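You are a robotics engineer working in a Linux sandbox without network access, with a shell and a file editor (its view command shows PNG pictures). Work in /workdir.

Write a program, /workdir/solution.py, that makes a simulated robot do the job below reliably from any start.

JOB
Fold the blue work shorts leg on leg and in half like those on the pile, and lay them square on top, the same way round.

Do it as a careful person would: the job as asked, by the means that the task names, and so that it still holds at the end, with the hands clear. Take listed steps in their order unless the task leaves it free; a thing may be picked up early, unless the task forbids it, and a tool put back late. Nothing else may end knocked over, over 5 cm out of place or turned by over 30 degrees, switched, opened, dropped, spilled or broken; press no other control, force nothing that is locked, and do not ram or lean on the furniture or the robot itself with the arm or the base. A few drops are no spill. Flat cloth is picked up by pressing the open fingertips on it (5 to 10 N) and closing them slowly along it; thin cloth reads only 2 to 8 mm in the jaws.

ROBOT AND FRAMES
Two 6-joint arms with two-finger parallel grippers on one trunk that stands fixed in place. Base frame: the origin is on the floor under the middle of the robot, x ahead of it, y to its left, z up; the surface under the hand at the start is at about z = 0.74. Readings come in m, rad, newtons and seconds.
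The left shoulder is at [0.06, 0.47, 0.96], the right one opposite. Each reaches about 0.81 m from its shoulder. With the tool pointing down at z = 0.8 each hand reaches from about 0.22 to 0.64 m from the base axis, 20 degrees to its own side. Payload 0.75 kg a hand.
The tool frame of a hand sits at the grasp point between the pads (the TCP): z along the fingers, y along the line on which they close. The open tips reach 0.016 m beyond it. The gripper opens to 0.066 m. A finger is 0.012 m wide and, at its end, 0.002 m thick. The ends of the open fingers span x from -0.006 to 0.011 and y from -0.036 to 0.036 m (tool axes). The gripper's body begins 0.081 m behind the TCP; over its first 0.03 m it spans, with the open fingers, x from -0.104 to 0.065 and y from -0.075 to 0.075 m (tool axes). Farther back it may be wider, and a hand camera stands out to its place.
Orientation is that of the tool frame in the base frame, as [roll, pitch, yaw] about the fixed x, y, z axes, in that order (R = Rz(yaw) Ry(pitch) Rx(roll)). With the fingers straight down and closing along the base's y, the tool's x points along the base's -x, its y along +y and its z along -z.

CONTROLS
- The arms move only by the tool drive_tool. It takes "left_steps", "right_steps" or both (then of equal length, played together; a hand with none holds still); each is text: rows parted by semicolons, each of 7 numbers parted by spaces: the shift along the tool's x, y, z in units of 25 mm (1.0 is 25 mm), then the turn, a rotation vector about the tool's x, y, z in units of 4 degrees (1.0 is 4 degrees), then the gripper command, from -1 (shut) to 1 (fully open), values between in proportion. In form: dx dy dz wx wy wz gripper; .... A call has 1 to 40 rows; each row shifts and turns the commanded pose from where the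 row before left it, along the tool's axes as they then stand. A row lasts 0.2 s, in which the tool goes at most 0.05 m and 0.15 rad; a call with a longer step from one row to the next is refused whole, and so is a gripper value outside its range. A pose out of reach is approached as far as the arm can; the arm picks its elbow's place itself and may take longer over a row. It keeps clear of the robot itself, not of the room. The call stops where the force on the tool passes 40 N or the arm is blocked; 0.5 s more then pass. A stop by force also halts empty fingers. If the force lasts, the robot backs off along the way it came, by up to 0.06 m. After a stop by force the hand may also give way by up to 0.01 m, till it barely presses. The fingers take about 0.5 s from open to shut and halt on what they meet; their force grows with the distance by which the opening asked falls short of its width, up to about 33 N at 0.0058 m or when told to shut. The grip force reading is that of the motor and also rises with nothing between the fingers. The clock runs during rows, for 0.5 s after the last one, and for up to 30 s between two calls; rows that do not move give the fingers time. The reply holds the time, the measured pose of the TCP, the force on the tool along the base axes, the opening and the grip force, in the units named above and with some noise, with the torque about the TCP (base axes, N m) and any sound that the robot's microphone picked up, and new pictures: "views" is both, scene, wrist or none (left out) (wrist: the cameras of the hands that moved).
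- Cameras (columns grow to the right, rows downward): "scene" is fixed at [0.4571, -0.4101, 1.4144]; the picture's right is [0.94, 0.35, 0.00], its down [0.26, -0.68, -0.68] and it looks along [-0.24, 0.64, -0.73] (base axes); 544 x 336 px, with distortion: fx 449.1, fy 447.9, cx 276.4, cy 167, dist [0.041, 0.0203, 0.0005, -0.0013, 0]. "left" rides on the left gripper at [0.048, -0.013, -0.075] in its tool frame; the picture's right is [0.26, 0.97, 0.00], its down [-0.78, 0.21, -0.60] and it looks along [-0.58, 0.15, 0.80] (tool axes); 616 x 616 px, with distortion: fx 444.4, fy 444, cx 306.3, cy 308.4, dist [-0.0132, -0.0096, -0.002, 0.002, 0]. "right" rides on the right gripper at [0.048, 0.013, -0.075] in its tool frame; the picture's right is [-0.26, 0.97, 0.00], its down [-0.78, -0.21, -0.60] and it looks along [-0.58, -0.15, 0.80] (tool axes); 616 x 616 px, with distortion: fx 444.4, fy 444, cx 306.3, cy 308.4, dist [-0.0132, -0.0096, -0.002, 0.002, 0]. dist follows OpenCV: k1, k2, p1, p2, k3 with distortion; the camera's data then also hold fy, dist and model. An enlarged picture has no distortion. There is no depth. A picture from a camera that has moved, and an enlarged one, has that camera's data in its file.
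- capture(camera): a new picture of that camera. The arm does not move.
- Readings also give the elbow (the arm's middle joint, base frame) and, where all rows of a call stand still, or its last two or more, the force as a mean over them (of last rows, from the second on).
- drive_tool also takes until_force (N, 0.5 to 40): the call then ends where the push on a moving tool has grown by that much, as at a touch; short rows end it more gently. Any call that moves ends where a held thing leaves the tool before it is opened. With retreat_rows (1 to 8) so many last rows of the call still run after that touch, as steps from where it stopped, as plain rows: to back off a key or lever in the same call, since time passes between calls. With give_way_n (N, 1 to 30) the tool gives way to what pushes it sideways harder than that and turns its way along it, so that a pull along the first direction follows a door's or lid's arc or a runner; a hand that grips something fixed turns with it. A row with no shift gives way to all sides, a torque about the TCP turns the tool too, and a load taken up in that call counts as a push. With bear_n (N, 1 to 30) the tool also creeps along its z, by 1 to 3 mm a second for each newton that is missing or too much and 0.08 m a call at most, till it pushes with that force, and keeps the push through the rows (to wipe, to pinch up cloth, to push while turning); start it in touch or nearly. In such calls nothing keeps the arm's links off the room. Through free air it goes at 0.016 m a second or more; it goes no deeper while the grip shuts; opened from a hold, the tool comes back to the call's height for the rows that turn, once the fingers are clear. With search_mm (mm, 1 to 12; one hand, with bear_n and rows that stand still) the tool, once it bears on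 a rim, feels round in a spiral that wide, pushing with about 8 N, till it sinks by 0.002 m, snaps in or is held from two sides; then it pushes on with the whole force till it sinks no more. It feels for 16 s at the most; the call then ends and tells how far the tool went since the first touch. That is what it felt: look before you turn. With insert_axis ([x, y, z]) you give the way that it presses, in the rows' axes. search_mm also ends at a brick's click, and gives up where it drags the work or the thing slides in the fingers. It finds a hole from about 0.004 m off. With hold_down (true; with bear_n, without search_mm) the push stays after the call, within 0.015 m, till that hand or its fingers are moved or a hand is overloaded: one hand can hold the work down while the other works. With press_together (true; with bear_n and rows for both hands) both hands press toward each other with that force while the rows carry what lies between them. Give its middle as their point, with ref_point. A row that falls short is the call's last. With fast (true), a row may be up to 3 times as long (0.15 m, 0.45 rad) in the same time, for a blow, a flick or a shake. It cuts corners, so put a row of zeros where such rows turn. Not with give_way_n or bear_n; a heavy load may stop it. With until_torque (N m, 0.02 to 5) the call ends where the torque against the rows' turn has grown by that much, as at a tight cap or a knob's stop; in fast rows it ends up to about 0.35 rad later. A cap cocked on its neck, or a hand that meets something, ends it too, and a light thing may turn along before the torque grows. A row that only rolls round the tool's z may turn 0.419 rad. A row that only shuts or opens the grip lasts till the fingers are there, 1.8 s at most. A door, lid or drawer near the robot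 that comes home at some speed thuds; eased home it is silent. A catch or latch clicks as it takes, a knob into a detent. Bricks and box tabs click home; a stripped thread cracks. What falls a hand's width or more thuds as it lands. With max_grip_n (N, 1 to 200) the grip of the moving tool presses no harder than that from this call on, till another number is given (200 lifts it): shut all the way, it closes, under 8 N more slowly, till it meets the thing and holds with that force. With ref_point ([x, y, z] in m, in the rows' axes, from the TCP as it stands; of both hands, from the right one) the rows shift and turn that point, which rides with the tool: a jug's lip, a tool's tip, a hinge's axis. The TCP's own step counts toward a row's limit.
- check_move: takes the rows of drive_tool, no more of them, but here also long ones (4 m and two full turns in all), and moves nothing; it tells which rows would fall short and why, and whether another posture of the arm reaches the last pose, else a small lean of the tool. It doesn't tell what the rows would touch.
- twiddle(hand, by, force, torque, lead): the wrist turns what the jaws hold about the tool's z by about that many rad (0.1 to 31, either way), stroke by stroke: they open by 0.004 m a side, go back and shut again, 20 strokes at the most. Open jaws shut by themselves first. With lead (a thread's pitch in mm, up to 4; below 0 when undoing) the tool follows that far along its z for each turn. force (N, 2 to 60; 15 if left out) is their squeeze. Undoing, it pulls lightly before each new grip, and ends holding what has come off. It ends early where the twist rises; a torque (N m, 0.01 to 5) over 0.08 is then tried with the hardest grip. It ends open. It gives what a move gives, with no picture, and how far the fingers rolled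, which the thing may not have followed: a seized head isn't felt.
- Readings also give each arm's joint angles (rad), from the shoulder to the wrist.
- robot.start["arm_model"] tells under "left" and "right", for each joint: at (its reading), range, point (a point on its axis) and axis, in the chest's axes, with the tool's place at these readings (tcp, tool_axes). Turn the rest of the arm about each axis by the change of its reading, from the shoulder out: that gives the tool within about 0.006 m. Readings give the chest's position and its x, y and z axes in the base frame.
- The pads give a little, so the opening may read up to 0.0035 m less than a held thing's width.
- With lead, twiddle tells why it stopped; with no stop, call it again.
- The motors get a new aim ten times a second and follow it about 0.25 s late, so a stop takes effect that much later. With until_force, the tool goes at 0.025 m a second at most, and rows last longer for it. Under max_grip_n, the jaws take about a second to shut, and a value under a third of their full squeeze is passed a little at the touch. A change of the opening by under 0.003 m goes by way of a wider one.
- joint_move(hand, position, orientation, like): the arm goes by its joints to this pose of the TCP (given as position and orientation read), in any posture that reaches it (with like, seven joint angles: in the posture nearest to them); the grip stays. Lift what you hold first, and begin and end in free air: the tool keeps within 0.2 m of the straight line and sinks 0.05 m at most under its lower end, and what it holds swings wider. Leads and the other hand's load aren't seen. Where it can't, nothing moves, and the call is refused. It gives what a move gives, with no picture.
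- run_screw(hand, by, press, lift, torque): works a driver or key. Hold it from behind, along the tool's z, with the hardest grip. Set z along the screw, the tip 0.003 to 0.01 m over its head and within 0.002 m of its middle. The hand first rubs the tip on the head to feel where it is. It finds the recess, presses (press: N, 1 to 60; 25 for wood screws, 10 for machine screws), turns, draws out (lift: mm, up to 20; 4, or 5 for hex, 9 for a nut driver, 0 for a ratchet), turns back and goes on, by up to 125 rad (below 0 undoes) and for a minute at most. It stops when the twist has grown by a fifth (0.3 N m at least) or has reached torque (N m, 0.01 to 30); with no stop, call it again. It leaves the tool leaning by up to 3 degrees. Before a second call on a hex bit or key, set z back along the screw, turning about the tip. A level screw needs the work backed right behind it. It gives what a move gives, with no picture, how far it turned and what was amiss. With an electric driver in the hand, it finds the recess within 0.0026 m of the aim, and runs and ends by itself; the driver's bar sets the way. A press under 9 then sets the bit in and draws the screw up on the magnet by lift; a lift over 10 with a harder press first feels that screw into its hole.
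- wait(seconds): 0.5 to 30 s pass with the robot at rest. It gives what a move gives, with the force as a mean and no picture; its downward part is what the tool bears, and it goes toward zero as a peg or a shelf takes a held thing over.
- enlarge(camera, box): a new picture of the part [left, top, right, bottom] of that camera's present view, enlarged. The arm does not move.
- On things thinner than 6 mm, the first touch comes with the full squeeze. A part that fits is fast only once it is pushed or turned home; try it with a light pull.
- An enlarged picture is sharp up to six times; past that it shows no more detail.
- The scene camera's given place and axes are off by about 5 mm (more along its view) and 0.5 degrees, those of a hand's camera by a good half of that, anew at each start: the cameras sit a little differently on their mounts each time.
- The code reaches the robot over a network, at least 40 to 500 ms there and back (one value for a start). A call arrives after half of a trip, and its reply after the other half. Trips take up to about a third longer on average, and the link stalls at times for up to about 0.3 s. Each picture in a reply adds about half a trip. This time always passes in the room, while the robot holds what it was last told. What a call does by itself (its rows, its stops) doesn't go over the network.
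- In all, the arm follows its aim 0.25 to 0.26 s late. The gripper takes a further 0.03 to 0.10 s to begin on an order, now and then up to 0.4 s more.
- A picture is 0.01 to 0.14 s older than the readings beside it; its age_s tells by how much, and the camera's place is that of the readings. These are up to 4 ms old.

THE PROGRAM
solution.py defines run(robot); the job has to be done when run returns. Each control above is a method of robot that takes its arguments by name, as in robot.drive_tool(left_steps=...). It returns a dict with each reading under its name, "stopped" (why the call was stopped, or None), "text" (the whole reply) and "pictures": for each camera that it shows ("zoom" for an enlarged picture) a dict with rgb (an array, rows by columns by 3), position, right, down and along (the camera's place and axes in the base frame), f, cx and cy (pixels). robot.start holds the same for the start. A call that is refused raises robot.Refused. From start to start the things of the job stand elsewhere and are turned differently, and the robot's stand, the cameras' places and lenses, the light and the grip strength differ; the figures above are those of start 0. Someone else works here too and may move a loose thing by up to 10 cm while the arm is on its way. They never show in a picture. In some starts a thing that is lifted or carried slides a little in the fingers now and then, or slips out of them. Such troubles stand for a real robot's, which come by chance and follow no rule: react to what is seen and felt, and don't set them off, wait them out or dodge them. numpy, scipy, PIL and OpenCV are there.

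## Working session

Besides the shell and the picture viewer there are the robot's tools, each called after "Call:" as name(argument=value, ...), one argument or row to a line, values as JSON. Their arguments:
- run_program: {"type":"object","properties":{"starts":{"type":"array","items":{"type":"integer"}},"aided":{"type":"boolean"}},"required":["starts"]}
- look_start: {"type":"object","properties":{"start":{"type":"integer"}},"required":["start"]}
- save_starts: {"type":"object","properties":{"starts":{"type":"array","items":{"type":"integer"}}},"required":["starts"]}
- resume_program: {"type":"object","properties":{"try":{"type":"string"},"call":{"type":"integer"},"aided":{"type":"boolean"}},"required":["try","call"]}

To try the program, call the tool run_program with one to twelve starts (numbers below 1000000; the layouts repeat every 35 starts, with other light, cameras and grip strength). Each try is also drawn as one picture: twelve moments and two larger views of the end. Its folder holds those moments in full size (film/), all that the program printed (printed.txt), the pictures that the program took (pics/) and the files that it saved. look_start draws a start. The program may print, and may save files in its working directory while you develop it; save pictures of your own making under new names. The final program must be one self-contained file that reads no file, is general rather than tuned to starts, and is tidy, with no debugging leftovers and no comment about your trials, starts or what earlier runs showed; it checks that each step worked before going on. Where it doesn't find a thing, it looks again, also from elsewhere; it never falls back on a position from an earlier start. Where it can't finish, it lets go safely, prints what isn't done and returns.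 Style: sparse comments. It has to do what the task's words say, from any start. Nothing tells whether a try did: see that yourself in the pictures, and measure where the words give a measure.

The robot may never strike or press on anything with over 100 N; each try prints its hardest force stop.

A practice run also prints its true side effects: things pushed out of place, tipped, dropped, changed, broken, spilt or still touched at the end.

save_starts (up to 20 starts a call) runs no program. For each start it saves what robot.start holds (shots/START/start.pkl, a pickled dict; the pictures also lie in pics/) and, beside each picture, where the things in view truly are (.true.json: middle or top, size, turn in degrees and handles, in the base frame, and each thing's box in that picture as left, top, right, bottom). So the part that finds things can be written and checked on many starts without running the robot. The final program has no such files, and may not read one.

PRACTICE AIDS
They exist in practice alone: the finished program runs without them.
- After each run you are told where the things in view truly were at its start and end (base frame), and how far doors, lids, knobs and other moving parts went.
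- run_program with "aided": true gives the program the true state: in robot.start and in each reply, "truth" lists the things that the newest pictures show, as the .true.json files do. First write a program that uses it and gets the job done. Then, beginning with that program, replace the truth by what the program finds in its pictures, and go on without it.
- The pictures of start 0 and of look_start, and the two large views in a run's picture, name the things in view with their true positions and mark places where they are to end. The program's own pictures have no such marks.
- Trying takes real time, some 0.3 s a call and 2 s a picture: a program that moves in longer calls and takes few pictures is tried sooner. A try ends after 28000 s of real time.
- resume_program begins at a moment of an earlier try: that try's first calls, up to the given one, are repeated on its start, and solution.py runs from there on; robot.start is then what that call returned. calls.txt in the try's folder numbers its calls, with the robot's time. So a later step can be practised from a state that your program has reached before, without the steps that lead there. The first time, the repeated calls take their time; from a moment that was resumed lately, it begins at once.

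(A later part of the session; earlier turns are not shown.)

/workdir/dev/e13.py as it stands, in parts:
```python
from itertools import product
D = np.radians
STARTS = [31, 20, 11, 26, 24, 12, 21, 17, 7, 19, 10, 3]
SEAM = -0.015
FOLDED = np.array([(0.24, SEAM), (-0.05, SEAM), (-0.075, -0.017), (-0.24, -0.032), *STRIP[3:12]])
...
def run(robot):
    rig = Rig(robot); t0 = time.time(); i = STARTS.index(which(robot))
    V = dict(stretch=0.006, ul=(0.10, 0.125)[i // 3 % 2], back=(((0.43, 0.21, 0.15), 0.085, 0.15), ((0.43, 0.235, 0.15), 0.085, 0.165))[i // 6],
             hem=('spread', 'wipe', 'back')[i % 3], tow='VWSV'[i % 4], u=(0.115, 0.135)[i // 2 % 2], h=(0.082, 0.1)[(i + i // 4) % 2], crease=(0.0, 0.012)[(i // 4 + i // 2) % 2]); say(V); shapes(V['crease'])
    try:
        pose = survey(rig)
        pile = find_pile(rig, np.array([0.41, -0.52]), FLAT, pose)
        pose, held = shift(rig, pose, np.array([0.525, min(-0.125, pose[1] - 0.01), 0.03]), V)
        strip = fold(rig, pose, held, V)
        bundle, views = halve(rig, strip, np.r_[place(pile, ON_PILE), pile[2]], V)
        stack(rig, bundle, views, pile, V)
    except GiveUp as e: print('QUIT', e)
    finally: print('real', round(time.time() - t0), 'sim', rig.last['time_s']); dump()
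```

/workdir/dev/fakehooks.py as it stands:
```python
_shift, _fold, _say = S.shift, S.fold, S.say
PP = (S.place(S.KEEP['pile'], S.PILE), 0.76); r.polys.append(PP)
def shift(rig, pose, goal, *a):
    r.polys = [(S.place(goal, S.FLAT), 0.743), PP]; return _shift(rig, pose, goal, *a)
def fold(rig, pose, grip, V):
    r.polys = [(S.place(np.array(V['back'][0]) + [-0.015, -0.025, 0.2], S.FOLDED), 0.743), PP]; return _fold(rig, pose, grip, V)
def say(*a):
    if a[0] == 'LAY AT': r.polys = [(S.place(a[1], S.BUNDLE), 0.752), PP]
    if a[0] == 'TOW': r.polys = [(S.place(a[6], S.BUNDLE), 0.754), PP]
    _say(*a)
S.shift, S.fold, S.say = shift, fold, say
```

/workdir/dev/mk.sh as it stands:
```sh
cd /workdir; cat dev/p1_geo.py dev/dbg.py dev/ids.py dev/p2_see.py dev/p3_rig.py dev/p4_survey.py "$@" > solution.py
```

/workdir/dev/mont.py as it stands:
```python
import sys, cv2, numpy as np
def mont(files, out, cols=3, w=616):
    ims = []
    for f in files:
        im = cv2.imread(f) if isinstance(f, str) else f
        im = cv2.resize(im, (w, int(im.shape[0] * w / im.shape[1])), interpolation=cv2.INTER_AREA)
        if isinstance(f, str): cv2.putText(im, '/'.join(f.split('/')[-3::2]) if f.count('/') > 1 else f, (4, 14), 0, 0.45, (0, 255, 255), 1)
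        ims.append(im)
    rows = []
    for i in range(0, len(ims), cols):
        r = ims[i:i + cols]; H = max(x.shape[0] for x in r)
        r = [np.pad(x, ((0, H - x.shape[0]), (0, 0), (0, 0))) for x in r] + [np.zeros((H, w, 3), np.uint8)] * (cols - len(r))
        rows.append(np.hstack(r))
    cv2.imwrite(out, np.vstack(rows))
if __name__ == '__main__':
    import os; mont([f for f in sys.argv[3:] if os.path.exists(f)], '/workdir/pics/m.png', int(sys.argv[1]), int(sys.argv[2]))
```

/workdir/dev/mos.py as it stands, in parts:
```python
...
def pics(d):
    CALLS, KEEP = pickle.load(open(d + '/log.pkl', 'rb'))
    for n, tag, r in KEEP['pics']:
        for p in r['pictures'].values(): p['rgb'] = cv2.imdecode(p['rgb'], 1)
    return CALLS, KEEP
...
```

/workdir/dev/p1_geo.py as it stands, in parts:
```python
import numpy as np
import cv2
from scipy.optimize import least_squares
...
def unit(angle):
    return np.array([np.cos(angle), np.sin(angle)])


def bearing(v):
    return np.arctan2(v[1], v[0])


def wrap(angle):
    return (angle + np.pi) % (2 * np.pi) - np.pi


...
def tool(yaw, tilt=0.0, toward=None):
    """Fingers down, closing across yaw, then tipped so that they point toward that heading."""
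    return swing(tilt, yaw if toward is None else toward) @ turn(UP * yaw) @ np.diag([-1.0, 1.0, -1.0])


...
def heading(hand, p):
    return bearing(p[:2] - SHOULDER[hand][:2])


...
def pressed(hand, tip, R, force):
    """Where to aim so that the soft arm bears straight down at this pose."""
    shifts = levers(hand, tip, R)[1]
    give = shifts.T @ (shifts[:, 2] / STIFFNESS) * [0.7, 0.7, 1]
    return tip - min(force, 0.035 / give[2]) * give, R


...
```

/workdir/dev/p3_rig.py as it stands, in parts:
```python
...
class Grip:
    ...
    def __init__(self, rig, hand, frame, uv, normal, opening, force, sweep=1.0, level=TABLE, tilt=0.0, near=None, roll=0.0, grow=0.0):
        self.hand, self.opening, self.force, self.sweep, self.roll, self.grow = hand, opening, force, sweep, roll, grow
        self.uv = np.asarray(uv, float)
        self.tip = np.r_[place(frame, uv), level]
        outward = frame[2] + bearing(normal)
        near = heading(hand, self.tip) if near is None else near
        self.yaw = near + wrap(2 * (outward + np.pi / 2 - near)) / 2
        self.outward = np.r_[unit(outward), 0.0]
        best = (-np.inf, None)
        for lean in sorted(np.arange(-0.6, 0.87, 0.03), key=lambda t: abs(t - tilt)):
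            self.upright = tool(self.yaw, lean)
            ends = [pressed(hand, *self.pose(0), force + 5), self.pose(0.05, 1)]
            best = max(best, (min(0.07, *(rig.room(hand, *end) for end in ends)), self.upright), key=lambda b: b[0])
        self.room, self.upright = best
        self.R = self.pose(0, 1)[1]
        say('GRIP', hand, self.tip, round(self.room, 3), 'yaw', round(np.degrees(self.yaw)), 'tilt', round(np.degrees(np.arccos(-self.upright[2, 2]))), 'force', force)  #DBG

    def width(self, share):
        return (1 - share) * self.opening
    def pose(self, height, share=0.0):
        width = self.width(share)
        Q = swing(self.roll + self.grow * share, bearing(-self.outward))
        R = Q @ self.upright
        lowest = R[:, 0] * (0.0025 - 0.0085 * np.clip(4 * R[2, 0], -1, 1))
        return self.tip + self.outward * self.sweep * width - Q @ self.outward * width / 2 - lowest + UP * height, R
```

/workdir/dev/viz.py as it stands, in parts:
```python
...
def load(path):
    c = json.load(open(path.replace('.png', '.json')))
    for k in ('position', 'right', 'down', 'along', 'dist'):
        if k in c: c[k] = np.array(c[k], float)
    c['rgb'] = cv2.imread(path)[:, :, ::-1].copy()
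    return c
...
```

```bash
cd /workdir; grep -h "^STRIP\|GRIP right.*yaw 1[01]" runs/015_start{21,17,7,19,10,3}/log.txt | cut -c1-80; python3 - <<'E'
s=open('dev/p3_rig.py').read()
a=s.index("        outward = frame[2] + bearing(normal)"); b=s.index("        self.R = self.pose(0, 1)[1]")
s=s[:a]+'''        near = heading(hand, self.tip) if near is None else near
        best = (-np.inf,)
        for skew, lean in product((0, -0.15, 0.15, -0.3, 0.3), sorted(np.arange(-0.6, 0.87, 0.03), key=lambda t: abs(t - tilt))):
            outward = frame[2] + bearing(normal) + skew
            self.outward = np.r_[unit(outward), 0.0]
            self.upright = tool(near + wrap(2 * (outward + np.pi / 2 - near)) / 2, lean)
            room = min(rig.room(hand, *end) for end in (pressed(hand, *self.pose(0), force + 5), self.pose(0.05, 1)))
            if room > best[0]:
                best = (room, self.outward, self.upright)
            if room > 0.06:
                break
        self.room, self.outward, self.upright = best
'''+s[b:]
s=s.replace("'yaw', round(np.degrees(self.yaw)), ","'skew', skew, ")
open('dev/p3_rig.py','w').write(s)
s=open('dev/p1_geo.py').read().replace("import numpy as np\n","from itertools import product\n\nimport numpy as np\n",1); open('dev/p1_geo.py','w').write(s)
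s=open('dev/e13.py').read().replace("((0.43, 0.235, 0.15), 0.085, 0.165)","((0.425, 0.225, 0.13), 0.085, 0.165)"); open('dev/e13.py','w').write(s)
E
sh dev/mk.sh dev/e13.py;  for s in 11 10 3; do python3 dev/fake2.py $s 2>&1 | tail -3; grep -E "GRIP|LOW" /tmp/fk/log.txt | cut -c1-170; done
```

```text
STRIP [0.402 0.181 0.423] 1.76 [1059.     0.5    0. ]
GRIP right [ 0.49  -0.062  0.74 ] 0.07 yaw 114 tilt 17 force 19
GRIP right [ 0.354 -0.723  0.768] 0.07 yaw 106 tilt 0 force 6
STRIP [0.408 0.184 0.405] 1.8 [1020.     1.5    0. ]
GRIP right [ 0.491 -0.061  0.74 ] 0.07 yaw 113 tilt 17 force 23
STRIP [0.4   0.18  0.437] 1.86 [1072.25    1.25    0.  ]
GRIP right [ 0.491 -0.062  0.74 ] 0.07 yaw 115 tilt 17 force 11
STRIP [0.42  0.184 0.386] 1.92 [1051.25    0.      0.  ]
GRIP right [ 0.499 -0.062  0.74 ] 0.07 yaw 112 tilt 17 force 15
STRIP [0.409 0.181 0.408] 1.6600000000000001 [1016.25    1.      0.  ]
GRIP right [ 0.493 -0.063  0.74 ] 0.07 yaw 113 tilt 17 force 19
GRIP right [ 0.419 -0.321  0.74 ] 0.07 yaw 100 tilt 0 force 19
GRIP right [ 0.44  -0.717  0.768] 0.07 yaw 102 tilt 0 force 6
STRIP [0.411 0.187 0.383] 1.7 [1072.5    0.     0. ]
GRIP right [ 0.489 -0.06   0.74 ] 0.07 yaw 112 tilt 17 force 23
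ROW OUT right -0.06013308234755319
ROW OUT right -0.03886547077980403
real 7 sim 132.20000000000005
GRIP right [ 0.532 -0.261  0.74 ] 0.33 skew 0 tilt 0 force 10
GRIP left [0.512 0.173 0.74 ] 0.232 skew 0 tilt 0 force 10
GRIP right [0.301 0.167 0.74 ] 0.072 skew 0 tilt 34 force 9
GRIP left [0.44  0.152 0.74 ] 0.358 skew 0 tilt 17 force 15
GRIP right [ 0.511 -0.044  0.74 ] 0.064 skew -0.15 tilt 22 force 15
GRIP right [ 0.371 -0.266  0.74 ] 0.115 skew 0 tilt 0 force 10
real 6 sim 136.0
GRIP right [ 0.497 -0.227  0.74 ] 0.395 skew 0 tilt 0 force 10
GRIP left [0.536 0.211 0.74 ] 0.228 skew 0 tilt 0 force 10
GRIP right [0.301 0.167 0.74 ] 0.072 skew 0 tilt 34 force 9
GRIP right [ 0.295 -0.142  0.74 ] 0.295 skew 0 tilt 17 force 5
GRIP right [ 0.319 -0.134  0.74 ] 0.345 skew 0 tilt 17 force 4
GRIP right [ 0.262 -0.153  0.74 ] 0.229 skew 0 tilt 17 force 4
GRIP left [0.434 0.166 0.74 ] 0.338 skew 0 tilt 17 force 15
GRIP right [ 0.502 -0.031  0.74 ] 0.067 skew -0.15 tilt 22 force 15
GRIP right [ 0.387 -0.287  0.74 ] 0.297 skew 0 tilt 0 force 10
real 6 sim 133.80000000000004
GRIP right [ 0.497 -0.227  0.74 ] 0.396 skew 0 tilt 0 force 10
GRIP left [0.536 0.211 0.74 ] 0.228 skew 0 tilt 0 force 10
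GRIP right [0.301 0.167 0.74 ] 0.072 skew 0 tilt 34 force 9
GRIP left [0.434 0.166 0.74 ] 0.338 skew 0 tilt 17 force 15
GRIP right [ 0.502 -0.031  0.74 ] 0.067 skew -0.15 tilt 22 force 15
GRIP right [ 0.46  -0.137  0.74 ] 0.318 skew 0 tilt 0 force 14
GRIP right [ 0.449 -0.592  0.77 ] 0.602 skew 0 tilt 0 force 6
```

Call:
run_program(
  starts=[31,20,11,26,24,12,21,17,7,19,10,3],
  aided=true,
)

```text
start 31: the program ran to its end; ended at 32 s after 14 calls; force stops 0; side effects: none; picture: runs/016_start31/film.png
truly, at the start (base frame, m): blue work shorts middle [0.468, 0.04, 0.743]; folded work shorts middle [0.493, -0.474, 0.764], turned -95.0 degrees; folded work shorts middle [0.473, -0.468, 0.748], turned -97.0 degrees
truly, at the end (base frame, m): blue work shorts middle [0.469, 0.041, 0.742]; folded work shorts middle [0.473, -0.468, 0.748], turned -97.0 degrees; folded work shorts middle [0.493, -0.474, 0.764], turned -95.0 degrees
QUIT no grip
real 226 sim 32.3

start 20: the program ran to its end; ended at 40 s after 15 calls; force stops 0; side effects: none; picture: runs/016_start20/film.png
truly, at the start (base frame, m): blue work shorts middle [0.418, 0.09, 0.743]; folded work shorts middle [0.353, -0.455, 0.764], turned -92.0 degrees; folded work shorts middle [0.333, -0.454, 0.748], turned -95.0 degrees
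truly, at the end (base frame, m): blue work shorts middle [0.416, 0.091, 0.742]; folded work shorts middle [0.333, -0.454, 0.748], turned -95.0 degrees; folded work shorts middle [0.353, -0.455, 0.764], turned -92.0 degrees
QUIT no grip
real 245 sim 40.1

start 11: the program ran to its end; ended at 36 s after 14 calls; force stops 0; side effects: none; picture: runs/016_start11/film.png
truly, at the start (base frame, m): blue work shorts middle [0.418, -0.06, 0.743]; folded work shorts middle [0.35, -0.556, 0.764], turned -87.0 degrees; folded work shorts middle [0.33, -0.558, 0.748], turned -90.0 degrees
truly, at the end (base frame, m): blue work shorts middle [0.42, -0.062, 0.743]; folded work shorts middle [0.33, -0.558, 0.748], turned -90.0 degrees; folded work shorts middle [0.35, -0.556, 0.764], turned -87.0 degrees
QUIT no grip
real 231 sim 36.1

start 26: the program ran to its end; ended at 33 s after 14 calls; force stops 0; side effects: work shorts is still touched; picture: runs/016_start26/film.png
truly, at the start (base frame, m): blue work shorts middle [0.418, -0.11, 0.743]
truly, at the end (base frame, m): blue work shorts middle [0.419, -0.111, 0.742]; folded work shorts middle [0.379, -0.656, 0.748], turned -114.0 degrees; folded work shorts middle [0.384, -0.674, 0.764], turned -112.0 degrees
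QUIT no grip
real 228 sim 33.1

start 24: the program ran to its end; ended at 36 s after 14 calls; force stops 0; side effects: none; picture: runs/016_start24/film.png
truly, at the start (base frame, m): blue work shorts middle [0.418, 0.09, 0.743]; folded work shorts middle [0.441, -0.443, 0.764], turned -107.0 degrees; folded work shorts middle [0.432, -0.428, 0.748], turned -110.0 degrees
truly, at the end (base frame, m): blue work shorts middle [0.419, 0.088, 0.743]; folded work shorts middle [0.432, -0.428, 0.748], turned -110.0 degrees; folded work shorts middle [0.441, -0.443, 0.764], turned -107.0 degrees
QUIT no grip
real 235 sim 35.8

start 12: the program ran to its end; ended at 141 s after 53 calls; force stops 0; side effects: none; picture: runs/016_start12/film.png
truly, at the start (base frame, m): blue work shorts middle [0.468, 0.04, 0.743]
truly, at the end (base frame, m): blue work shorts middle [0.428, -0.5, 0.783]; folded work shorts middle [0.448, -0.525, 0.764], turned -88.0 degrees; folded work shorts middle [0.428, -0.527, 0.748], turned -91.0 degrees
real 1028 sim 140.6

start 21: the program ran to its end; ended at 38 s after 14 calls; force stops 0; side effects: none; picture: runs/016_start21/film.png
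truly, at the start (base frame, m): blue work shorts middle [0.418, -0.01, 0.743]
truly, at the end (base frame, m): blue work shorts middle [0.419, -0.011, 0.742]; folded work shorts middle [0.364, -0.574, 0.764], turned -73.0 degrees; folded work shorts middle [0.343, -0.57, 0.748], turned -76.0 degrees
QUIT no grip
real 246 sim 37.7

start 17: the program ran to its end; ended at 32 s after 14 calls; force stops 0; side effects: none; picture: runs/016_start17/film.png
truly, at the start (base frame, m): blue work shorts middle [0.418, -0.01, 0.743]; folded work shorts middle [0.427, -0.542, 0.764], turned -97.0 degrees; folded work shorts middle [0.41, -0.533, 0.748], turned -100.0 degrees
truly, at the end (base frame, m): blue work shorts middle [0.416, -0.009, 0.742]
QUIT no grip
real 219 sim 31.9

start 7: the program ran to its end; ended at 34 s after 14 calls; force stops 0; side effects: none; picture: runs/016_start7/film.png
truly, at the start (base frame, m): blue work shorts middle [0.468, 0.04, 0.743]; folded work shorts middle [0.431, -0.457, 0.764], turned -88.0 degrees; folded work shorts middle [0.411, -0.459, 0.748], turned -91.0 degrees
truly, at the end (base frame, m): blue work shorts middle [0.467, 0.038, 0.742]; folded work shorts middle [0.411, -0.459, 0.748], turned -91.0 degrees; folded work shorts middle [0.431, -0.457, 0.764], turned -88.0 degrees
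QUIT no grip
real 231 sim 33.5

start 19: the program ran to its end; ended at 38 s after 14 calls; force stops 0; side effects: none; picture: runs/016_start19/film.png
truly, at the start (base frame, m): blue work shorts middle [0.434, 0.055, 0.743]
truly, at the end (base frame, m): blue work shorts middle [0.433, 0.055, 0.742]
QUIT no grip
real 242 sim 37.5

start 10: the program ran to its end; ended at 164 s after 56 calls; force stops 0; side effects: none; picture: runs/016_start10/film.png
truly, at the start (base frame, m): blue work shorts middle [0.418, -0.01, 0.743]
truly, at the end (base frame, m): blue work shorts middle [0.392, -0.483, 0.779]; folded work shorts middle [0.419, -0.563, 0.764], turned -78.0 degrees; folded work shorts middle [0.402, -0.561, 0.748], turned -80.0 degrees
real 1069 sim 163.2

start 3: the program ran to its end; ended at 144 s after 53 calls; force stops 0; side effects: none; picture: runs/016_start3/film.png
truly, at the start (base frame, m): blue work shorts middle [0.418, -0.01, 0.743]
truly, at the end (base frame, m): blue work shorts middle [0.447, -0.484, 0.786]; folded work shorts middle [0.447, -0.527, 0.764], turned -103.0 degrees; folded work shorts middle [0.435, -0.515, 0.748], turned -106.0 degrees
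real 1084 sim 144.3
```

```bash
cd /workdir; for s in 31 20 11 26 24 21 17 7 19 12 10 3; do echo == $s; grep -vE '^#|so far' runs/016_start$s/log.txt | grep -E "pressed|closed|lifted|!!" | head -6 | tr '\n' ' ' | sed -e 's/ \+/ /g' -e "s/'//g" -e 's/\.0,/,/g' | cut -c1-420; echo; done; COLS=3 RES=0.0009 python3 dev/zoom.py 016 strip 12 10 3; cp pics/m.png pics/m1.png;  COLS=3 RES=0.0009 python3 dev/zoom.py 016 bundle 12 10 3; cp pics/m.png pics/m2.png; COLS=3 RES=0.001035 python3 dev/zoom.py 016 target 12 10 3; cat > dev/vs.py <<'E'
import cv2,numpy as np,sys
ims=[cv2.imread('/workdir/pics/'+n+'.png') for n in sys.argv[1:]]; w=max(i.shape[1] for i in ims)
cv2.imwrite('/workdir/pics/m.png',np.vstack([np.pad(i,((0,0),(0,w-i.shape[1]),(0,0))) for i in ims]))
E
python3 dev/vs.py m1 m2 m
```

```text
== 31
 pressed {right: ([0, 1, -0.0], 14.6), left: ([-0, -1, -0.0], 14.5)} closed {right: ([-1, 0, 1.0], 7.7, 0.0062), left: ([1, 2, 0.0], 8.9, 0.0)} lifted {right: 0.0021, left: 0.0} pressed {right: ([6, 4, -0.0], 11.7), left: ([8, -3, -1.0], 14.7)} closed {right: ([8, 2, 1.0], 8.8, 0.0024), left: ([10, -1, -0.0], 8.4, 0.0004)} lifted {right: 0.0023, left: 0.0001} 

== 20
 pressed {right: ([-1, -1, -2.0], 10.7), left: ([-0, 0, -2.0], 13.5)} closed {right: ([-3, 1, -1.0], 7.5, 0.0054), left: ([1, 2, -1.0], 10.1, 0.0001)} lifted {right: 0.002, left: 0.0001} pressed {right: ([4, 3, -1.0], 7.2), left: ([10, -2, -2.0], 7.7)} closed {right: ([6, 4, -1.0], 9.1, 0.0024), left: ([14, 2, -2.0], 13.6, 0.0)} lifted {right: 0.0024, left: 0.0} 

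== 11
 pressed {right: ([0, 1, 0.0], 15.8), left: ([-2, -1, -1.0], 14.8)} closed {right: ([2, -2, 0.0], 9.8, 0.0043), left: ([-2, 0, 0.0], 6.2, 0.0002)} lifted {right: 0.0025, left: 0.0002} pressed {right: ([10, 4, -0.0], 15.2), left: ([5, -4, -1.0], 14.0)} closed {right: ([13, 1, 0.0], 10.4, 0.0023), left: ([6, -3, 0.0], 5.9, 0.0)} lifted {right: 0.0023, left: 0.0} 

== 26
 pressed {right: ([1, 1, 1.0], 15.6), left: ([1, -3, 1.0], 15.6)} closed {right: ([4, -0, 1.0], 9.9, 0.0031), left: ([1, -1, 2.0], 6.2, 0.0)} lifted {right: 0.0031, left: 0.0} pressed {right: ([9, 2, 1.0], 15.1), left: ([6, -6, 1.0], 14.2)} closed {right: ([13, -1, 1.0], 13.5, 0.0075), left: ([8, -4, 2.0], 8.4, 0.0011)} lifted {right: 0.0021, left: 0.0} 

== 24
 pressed {right: ([-1, 1, 0.0], 8.9), left: ([1, -1, 0.0], 14.6)} closed {right: ([3, -1, 1.0], 10.9, 0.0051), left: ([2, 1, 0.0], 10.2, 0.0)} lifted {right: 0.0017, left: 0.0} pressed {right: ([6, 4, 0.0], 7.2), left: ([9, -1, 0.0], 12.4)} closed {right: ([10, 2, 0.0], 12.1, 0.0022), left: ([13, 1, 0.0], 12, 0.0004)} lifted {right: 0.0022, left: 0.0004} 

== 21
 pressed {right: ([-2, 1, -1.0], 9.0), left: ([-1, -1, -1.0], 12.4)} closed {right: ([-1, -1, -0.0], 9.9, 0.0088), left: ([-1, 1, -1.0], 8, 0.0002)} lifted {right: 0.0071, left: 0.0002} pressed {right: ([4, 2, -1.0], 9.1), left: ([5, -2, -1.0], 10.5)} closed {right: ([5, -0, -0.0], 9.4, 0.008), left: ([5, -1, -1.0], 7.4, 0.0)} lifted {right: 0.0025, left: 0.0} 

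== 17
 pressed {right: ([0, -1, 1.0], 14.4), left: ([1, -2, 0.0], 15.2)} closed {right: ([-1, 1, 1.0], 7.4, 0.002), left: ([0, 1, 1.0], 9.3, 0.0)} lifted {right: 0.002, left: 0.0} pressed {right: ([7, 3, 1.0], 13.6), left: ([8, -4, 0.0], 15.7)} closed {right: ([6, 3, 1.0], 7.7, 0.002), left: ([8, -2, 1.0], 7.5, 0.0)} lifted {right: 0.002, left: 0.0} 

== 7
 pressed {right: ([-2, 0, -1.0], 12.2), left: ([0, 1, -0.0], 13.7)} closed {right: ([-4, -3, -1.0], 7.2, 0.0038), left: ([1, 5, -0.0], 8.9, 0.0)} !! stopped in row 3 (left hand): the held thing left the tool; the commanded pose is now the measured one lifted {right: 0.0023, left: 0.0} pressed {right: ([7, 2, -1.0], 4.6), left: ([7, -2, -1.0], 12.9)} closed {right: ([9, 0, -1.0], 9.2, 0.0033), left: ([9, 1, -0.0], 8.5

== 19
 pressed {right: ([-2, 1, -2.0], 11.3), left: ([1, 0, -0.0], 14.0)} closed {right: ([-2, 0, -2.0], 6.6, 0.0055), left: ([3, 3, 0.0], 9.6, 0.0003)} lifted {right: 0.0024, left: 0.0003} pressed {right: ([5, 3, -3.0], 12.0), left: ([9, -4, -0.0], 16.5)} closed {right: ([4, 4, -2.0], 6.5, 0.0024), left: ([12, 1, 1.0], 10.6, 0.0001)} lifted {right: 0.0024, left: 0.0001} 

== 12
 pressed {right: ([1, 1, 1.0], 13.9), left: ([-0, -1, 2.0], 16.1)} closed {right: ([2, 3, 2.0], 8.2, 0.007), left: ([3, 2, 3.0], 11.8, 0.0041)} lifted {right: 0.0021, left: 0.0024} pressed {right: ([2, 1, -0.0], 11.2)} closed {right: ([-2, 1, 0.0], 9.9, 0.0055)} lifted {right: 0.0034} 

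== 10
 pressed {right: ([-3, 0, -2.0], 7.6), left: ([-1, -2, -2.0], 12.7)} closed {right: ([-2, -1, -2.0], 9.2, 0.0039), left: ([1, 1, -1.0], 9.3, 0.0042)} lifted {right: 0.0026, left: 0.0019} pressed {right: ([1, -1, -5.0], 10.2)} closed {right: ([-3, 1, -4.0], 7.7, 0.0022)} lifted {right: 0.0022} 

== 3
 pressed {right: ([-1, 0, -2.0], 12.8), left: ([-1, -1, -1.0], 13.5)} closed {right: ([-3, 1, -1.0], 7.3, 0.0082), left: ([-0, 3, -1.0], 9.1, 0.0044)} lifted {right: 0.0023, left: 0.0018} pressed {right: ([1, 2, -2.0], 11.2)} closed {right: ([-2, 2, -2.0], 8.7, 0.0028)} lifted {right: 0.0028} 
```

View /workdir/pics/m.png

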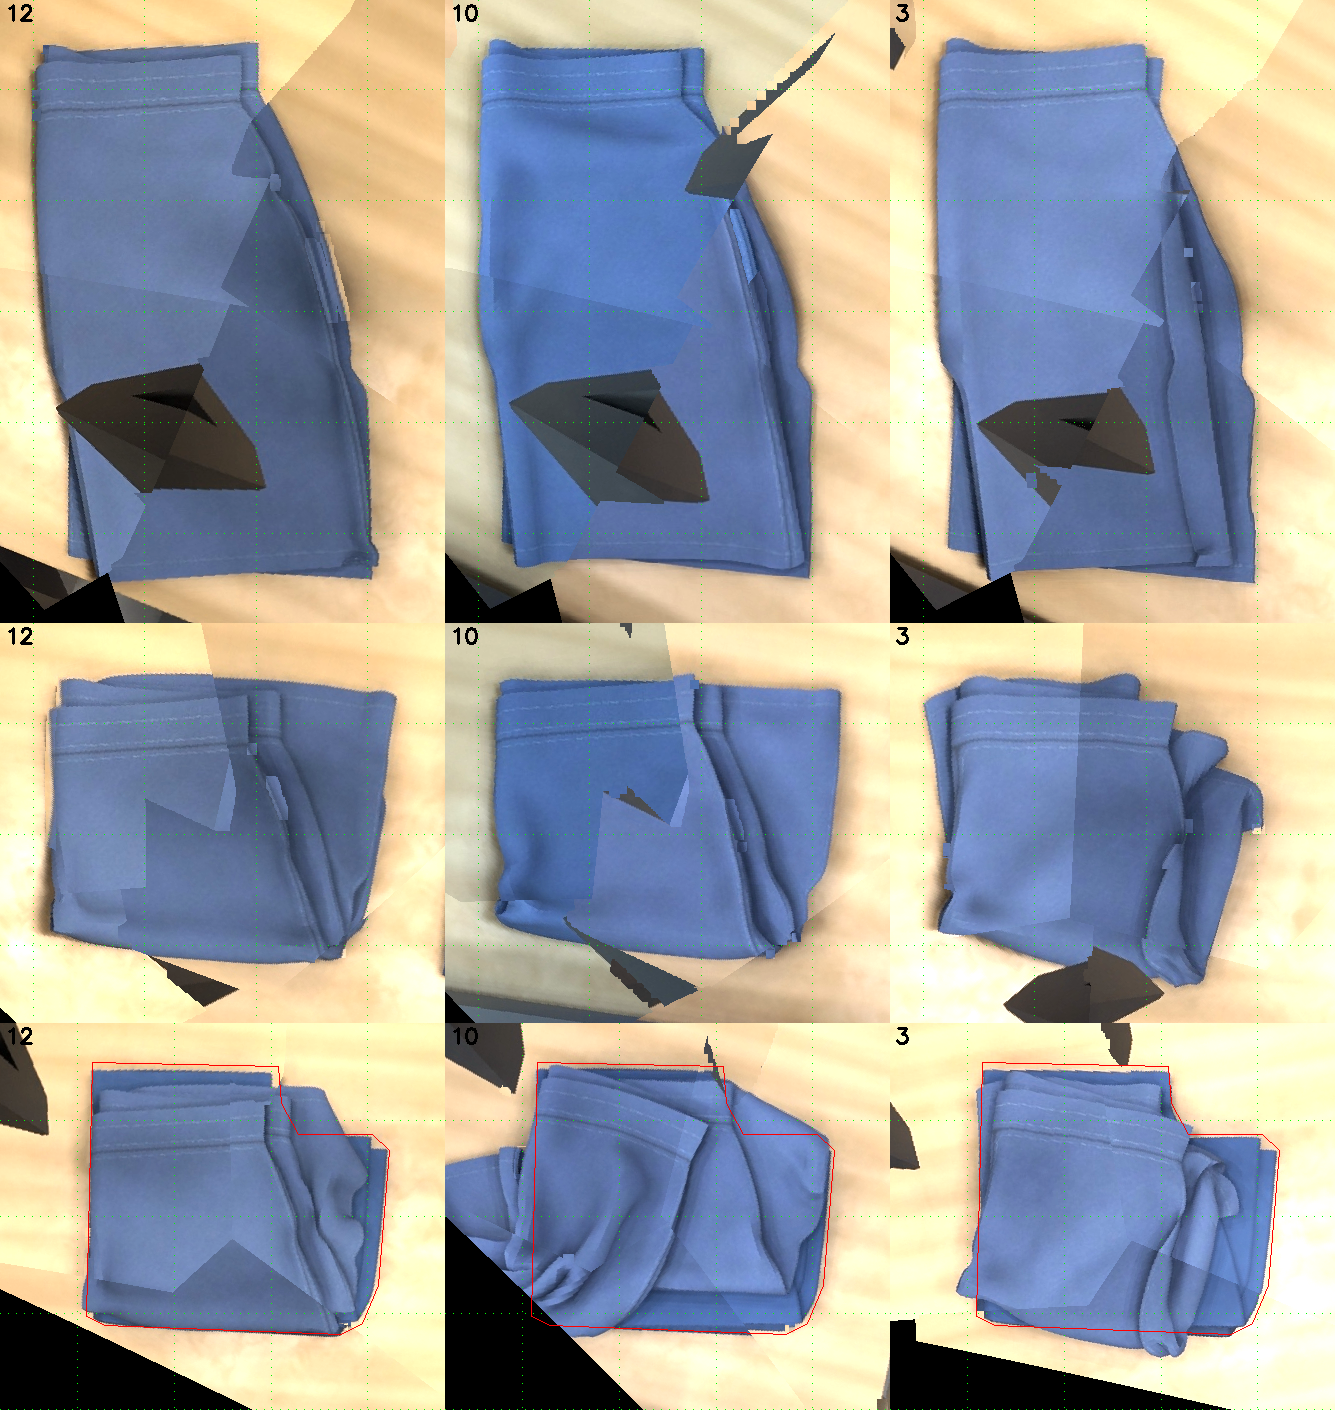

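```bash
cd /workdir; for s in 12 3; do grep -vE '^#|so far' runs/016_start$s/log.txt | awk 'NR==1{print} /^TOP/{f=1} f' | grep -vE '^(PILE)' | sed -e 's/; the commanded pose.*//' | cut -c1-150; done; python3 - <<'E'
import sys; sys.path.insert(0,'dev')
from mos import *
ims=[]
C,K=pics(f'runs/016_start12')
for i,nm in ((-8,'right'),(-7,'right'),(-6,'left'),(-5,'left'),(-4,'left'),(-4,'right'),(-3,'right'),(-2,'right')):
    n,t,r=K['pics'][i]; im=r['pictures'][nm]['rgb'][:,:,::-1].copy(); cv2.putText(im,f'#{n} {t} {nm}',(5,20),0,0.7,(0,255,255),2); ims.append(im)
mont(ims,'pics/m.png',4,480)
E
```

```text
{'stretch': 0.006, 'ul': 0.125, 'back': ((0.43, 0.21, 0.15), 0.085, 0.15), 'hem': 'back', 'tow': 'W', 'u': 0.115, 'h': 0.082, 'crease': 0.012}
TOP [0.409 0.192 0.322] 0.16 {'left': 0.0024, 'right': 0.0034}
LATE [0.408 0.19  0.332] 0.6
PLACED {'left': (array([ 0.12 , -0.216]), array([0.116, 0.221]), 0.0026), 'right': (array([-0.218, -0.283]), array([-0.215,  0.298]), 0.0034)} 0.00496
STRIP [0.399 0.183 0.377] 1.48 [1043.      0.25    0.  ]
GRIP left [0.425 0.15  0.74 ] 0.344 skew 0 tilt 17 force 15
GRIP right [ 0.502 -0.043  0.74 ] 0.066 skew -0.15 tilt 19 force 15
LAY AT [0.3   0.005 0.018] [-0.013  0.36 ] target [ 0.319 -0.354  0.018]
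   pressed {'left': ([2.0, -0.0, 4.0], 20.6), 'right': ([0.0, -0.0, 3.0], 19.0)}
   closed {'left': ([-1.0, -3.0, 4.0], 13.3, 0.0074), 'right': ([-3.0, 4.0, 3.0], 12.1, 0.0128)}
   lifted {'left': 0.007, 'right': 0.0123}
BUNDLE [0.301 0.011 0.095] 0.6 [0.001 0.006] [675.     0.     4.75]
EDGE 60 -0.31 [-0.328 -0.316 -0.311]
GRIP right [ 0.442 -0.251  0.74 ] 0.55 skew 0 tilt 0 force 14
   pressed {'right': ([0.0, 2.0, 5.0], 19.0)}
   closed {'right': ([-1.0, 2.0, 6.0], 17.5, 0.0083)}
   lifted {'right': 0.0073}
TOW [ 0.438 -0.242] [ 0.425 -0.393] bow 0.015 expect [ 0.315 -0.144 -0.018] final 0.001146816030644187
SEEN [ 0.32  -0.146 -0.093] 0.38 uv [ 0.121 -0.236] 0.0069
TOW [ 0.418 -0.407] [ 0.409 -0.506] bow 0.025 expect [ 0.32  -0.256 -0.13 ] final -0.000261487934823796
SEEN [ 0.314 -0.246 -0.123] 0.36 uv [ 0.118 -0.244] 0.0069
TOW [ 0.409 -0.511] [ 0.442 -0.596] bow 0.024 expect [ 0.319 -0.355  0.02 ] final 0.002818298409637359
GRIP right [ 0.439 -0.604  0.77 ] 0.576 skew 0 tilt 0 force 6
{'stretch': 0.006, 'ul': 0.125, 'back': ((0.425, 0.225, 0.13), 0.085, 0.165), 'hem': 'back', 'tow': 'V', 'u': 0.135, 'h': 0.1, 'crease': 0.012}
TOP [0.397 0.21  0.387] 0.16 {'left': 0.0018, 'right': 0.0028}
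LATE [0.399 0.212 0.393] 0.48
PLACED {'left': (array([ 0.119, -0.218]), array([0.116, 0.221]), 0.0018), 'right': (array([-0.219, -0.282]), array([-0.215,  0.298]), 0.0025)} 0.00398
STRIP [0.389 0.2   0.443] 1.56 [1084.25    5.25    0.  ]
GRIP left [0.417 0.169 0.74 ] 0.304 skew 0 tilt 17 force 15
GRIP right [ 0.506 -0.019  0.74 ] 0.069 skew -0.3 tilt 28 force 15
LAY AT [ 0.389  0.13  -0.231] [-0.095  0.455] target [ 0.377 -0.335 -0.231]
   pressed {'left': ([0.0, 0.0, 1.0], 16.7), 'right': ([-0.0, 2.0, 1.0], 18.8)}
   closed {'left': ([-1.0, -2.0, 1.0], 14.3, 0.0092), 'right': ([-2.0, 4.0, 1.0], 10.2, 0.0024)}
   lifted {'left': 0.008, 'right': 0.0024}
BUNDLE [0.378 0.13  0.039] 0.5 [-0.011 -0.003] [591.25  16.5   12.75]
EDGE 55 -0.31 [-0.312 -0.304 -0.277]
GRIP right [ 0.522 -0.096  0.74 ] 0.074 skew 0 tilt 5 force 14
   pressed {'right': ([1.0, 2.0, 3.0], 18.5)}
   closed {'right': ([5.0, -2.0, 3.0], 13.5, 0.0079)}
   lifted {'right': 0.0068}
TOW [ 0.519 -0.108] [ 0.428 -0.393] bow 0.055 expect [ 0.393 -0.127 -0.399] final 0.003498203391634702
SEEN [ 0.359 -0.138 -0.257] 0.44 uv [ 0.126 -0.229] 0.0068
TOW [ 0.433 -0.413] [ 0.482 -0.5  ] bow 0.046 expect [ 0.36  -0.268 -0.021] final 0.01509625290300326
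SEEN [ 0.335 -0.267  0.126] 0.3 uv [ 0.113 -0.245] 0.0068
TOW [ 0.477 -0.508] [ 0.431 -0.6  ] bow 0.028 expect [ 0.35  -0.342 -0.125] final 0.10458645664239713
GRIP right [ 0.455 -0.596  0.77 ] 0.639 skew 0 tilt 0 force 6
```

View /workdir/pics/m.png

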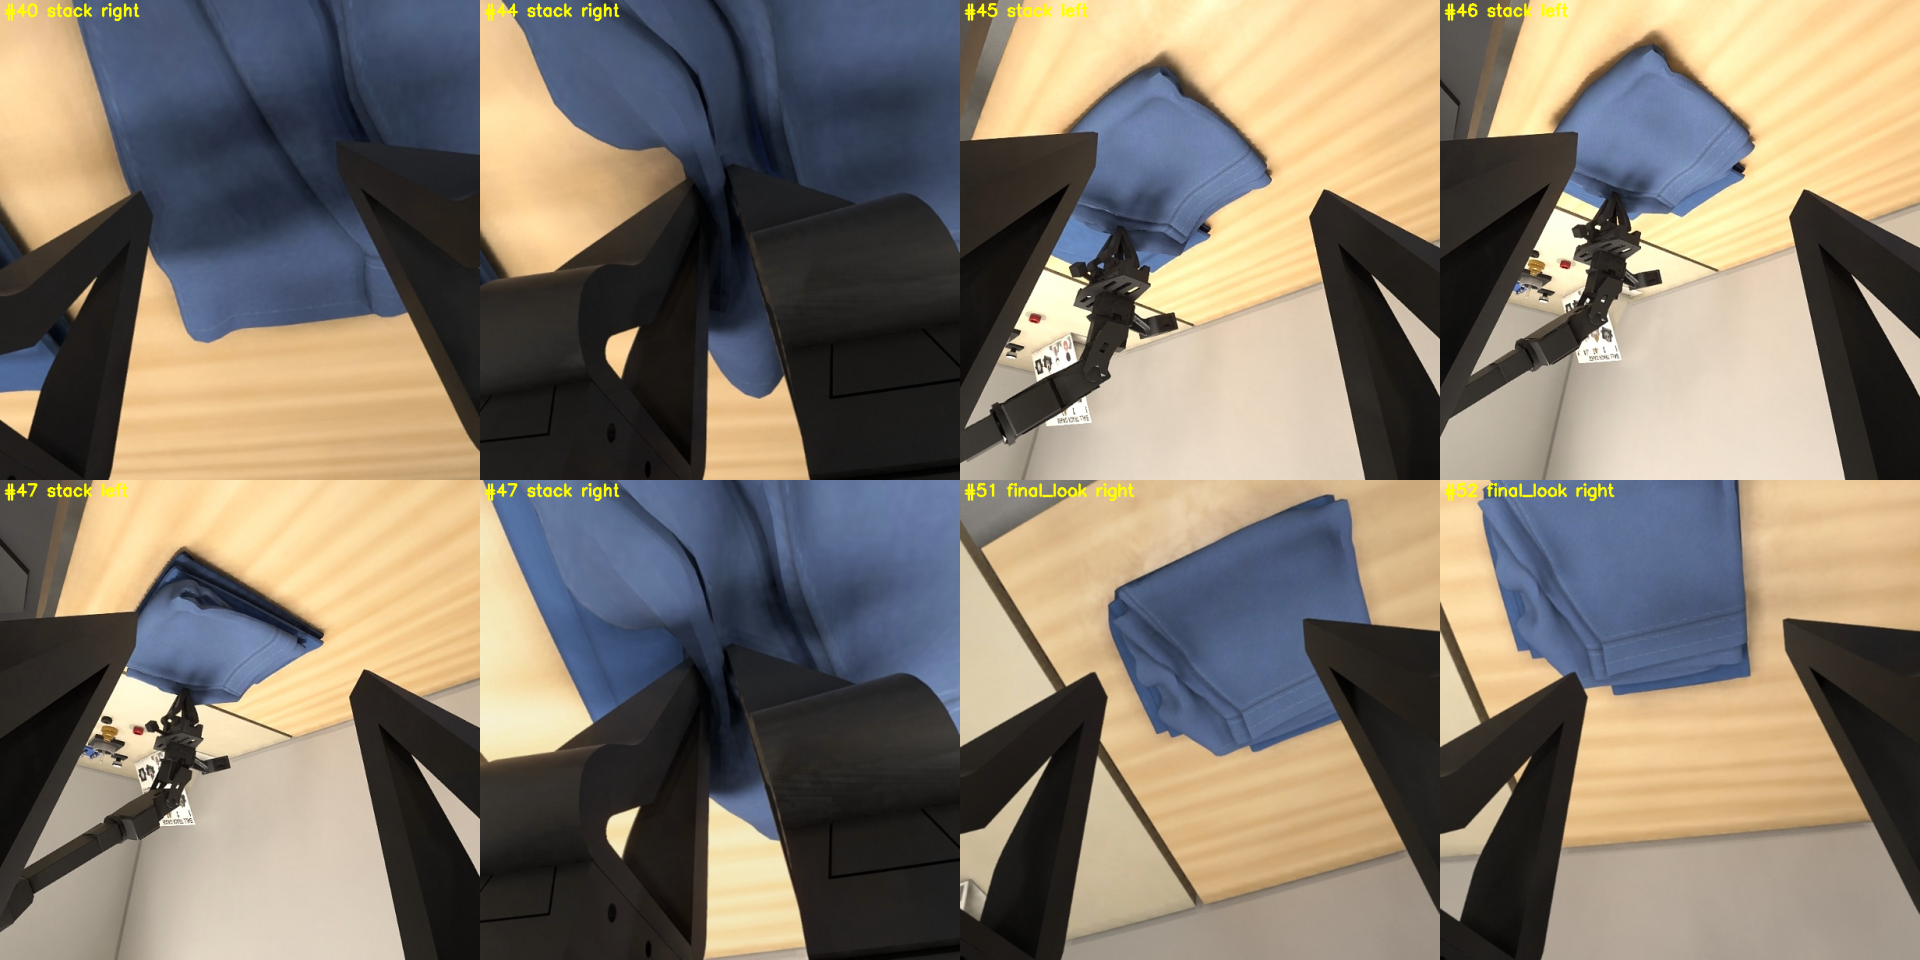

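```bash
cd /workdir; cut -c1-300 dev/ids.py; cat dev/fake2.py | head -24; sed -n '39,50p' dev/fake2.py; python3 - <<'E'
import json,glob,pickle
for s in range(35):
    d={}
    for f in glob.glob(f'shots/{s}/**/*.true.json',recursive=True):
        for t in json.load(open(f))['things']:
            if 'folded' in t['name'] and t['centre'][2]>0.76: d['p']=(t['centre'][:2],t['yaw']+90)
            if t['name'].startswith('blue'): d['s']=t['centre'][:2]
    print(s,d.get('s'),d.get('p'),end=' | ')
E
```

```text
IDS = {0: (0.3251, 0.1411, 1.0334), 1: (0.3175, 0.1571, 1.0595), 2: (0.3259, 0.1397, 1.0613), 3: (0.3263, 0.1392, 1.0354), 4: (0.338, 0.1064, 1.0139), 5: (0.3582, 0.2161, 1.0422), 6: (0.3529, 0.2252, 1.047), 7: (0.3926, 0.2285, 1.0204), 8: (0.2739, 0.0959, 1.0734), 9: (0.3894, 0.2764, 1.0377), 10: (
def which(robot):
    p = np.array(robot.start['left_position'])
    return min(IDS, key=lambda i: np.linalg.norm(p - IDS[i]))
"""kinematic dry run with rendered flat scene: python3 dev/fake2.py START"""
import sys, pickle, os, json, numpy as np, importlib.util, cv2, time
from scipy.spatial.transform import Rotation as Rot
os.makedirs('/tmp/fk', exist_ok=True); os.chdir('/tmp/fk')
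spec = importlib.util.spec_from_file_location('s', '/workdir/solution.py'); S = importlib.util.module_from_spec(spec); spec.loader.exec_module(S)
class Rb:
    class Refused(Exception): pass
    def __init__(s, n):
        s.start = pickle.load(open(f'/workdir/shots/{n}/start.pkl', 'rb')); s.st = dict(s.start); s.st.pop('pictures')
        C = np.array([t for t in json.load(open(f'/workdir/shots/{n}/pics/000_right.true.json'))['things'] if 'corners' in t][0]['corners'])[:, :2]
        s.polys = [(S.place([*(C.max(0) + C.min(0)) / 2, 0], S.FLAT), 0.743)]; s.mount = {}; s.cam = s.start['pictures']
        for h in S.HANDS:
            p, R = S.read_pose(s.start, h); c = s.cam[h]; s.mount[h] = (R.T @ (c['position'] - p), R.T @ np.array([c['right'], c['down'], c['along']]).T)
        s.start['pictures'] = {n: s.pic(n) for n in s.cam}
    def pic(s, n):
        c = dict(s.cam[n]); c['dist'] = np.zeros(5)
        if n in S.HANDS:
            p, R = S.read_pose(s.st, n); c['position'] = p + R @ s.mount[n][0]; c['right'], c['down'], c['along'] = (R @ s.mount[n][1]).T
        H, W = c['rgb'].shape[:2]; im = np.zeros((H, W, 3), 'u1'); im[:] = (220, 180, 130)
        for P, z in s.polys:
            P = np.vstack([a + (b - a) * np.linspace(0, 1, 20)[:, None] for a, b in zip(P, np.roll(P, -1, 0))])
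            d = np.c_[P, np.full(len(P), z)] - c['position']; zz = np.maximum(d @ c['along'], 0.01)
            cv2.fillPoly(im, [np.round(8 * np.c_[c['cx'] + c['f'] * (d @ c['right']) / zz, c['cy'] + c['fy'] * (d @ c['down']) / zz]).astype('i4')], (70, 90, 140), shift=3)
        c['rgb'] = im; return c
        return r
if __name__ == '__main__':
    r = Rb(int(sys.argv[1])); S.FAKE = r
    PILES = {31: (0.493, -0.474, -5), 20: (0.353, -0.455, -2), 11: (0.35, -0.556, 3), 24: (0.441, -0.443, -17), 17: (0.427, -0.542, -7), 7: (0.431, -0.457, 2), 26: (0.384, -0.674, -22), 12: (0.448, -0.525, 2), 21: (0.364, -0.574, 17), 19: (0.426, -0.558, -6), 10: (0.419, -0.563, 12), 3: (0.447, -0.527, -13)}
    p = PILES.get(int(sys.argv[1]), (0.41, -0.5, 0)); S.KEEP['pile'] = np.array([p[0], p[1], np.radians(p[2])])
    exec(open('/workdir/dev/fakehooks.py').read())
    t = time.time(); S.run(r); os.system("grep -E 'OUT|LOW' log.txt | head -6")
0 [0.418, -0.01] None | 1 [0.418, -0.01] ([0.427, -0.535], -10.0) | 2 [0.418, -0.01] None | 3 [0.418, -0.01] None | 4 [0.418, -0.01] None | 5 [0.468, 0.09] ([0.387, -0.465], -2.0) | 6 [0.418, 0.09] None | 7 [0.468, 0.04] ([0.431, -0.457], 2.0) | 8 [0.418, -0.06] ([0.398, -0.564], 6.0) | 9 [0.418, 0.09] None | 10 [0.418, -0.01] None | 11 [0.418, -0.06] ([0.35, -0.556], 3.0) | 12 [0.468, 0.04] None | 13 [0.418, -0.01] ([0.397, -0.579], -9.0) | 14 [0.468, -0.06] None | 15 [0.418, -0.06] ([0.425, -0.578], 6.0) | 16 [0.418, -0.01] ([0.448, -0.563], -15.0) | 17 [0.418, -0.01] ([0.427, -0.542], -7.0) | 18 [0.418, -0.06] None | 19 [0.434, 0.055] None | 20 [0.418, 0.09] ([0.353, -0.455], -2.0) | 21 [0.418, -0.01] None | 22 [0.418, -0.01] None | 23 [0.418, -0.01] None | 24 [0.418, 0.09] ([0.441, -0.443], -17.0) | 25 [0.418, -0.01] None | 26 [0.418, -0.11]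 None | 27 [0.468, -0.11] None | 28 [0.418, -0.01] None | 29 [0.418, -0.01] None | 30 [0.468, 0.04] None | 31 [0.468, 0.04] ([0.493, -0.474], -5.0) | 32 [0.418, -0.01] ([0.433, -0.54], -9.0) | 33 [0.418, -0.01] None | 34 [0.418, -0.06] ([0.375, -0.577], -6.0) | 
```

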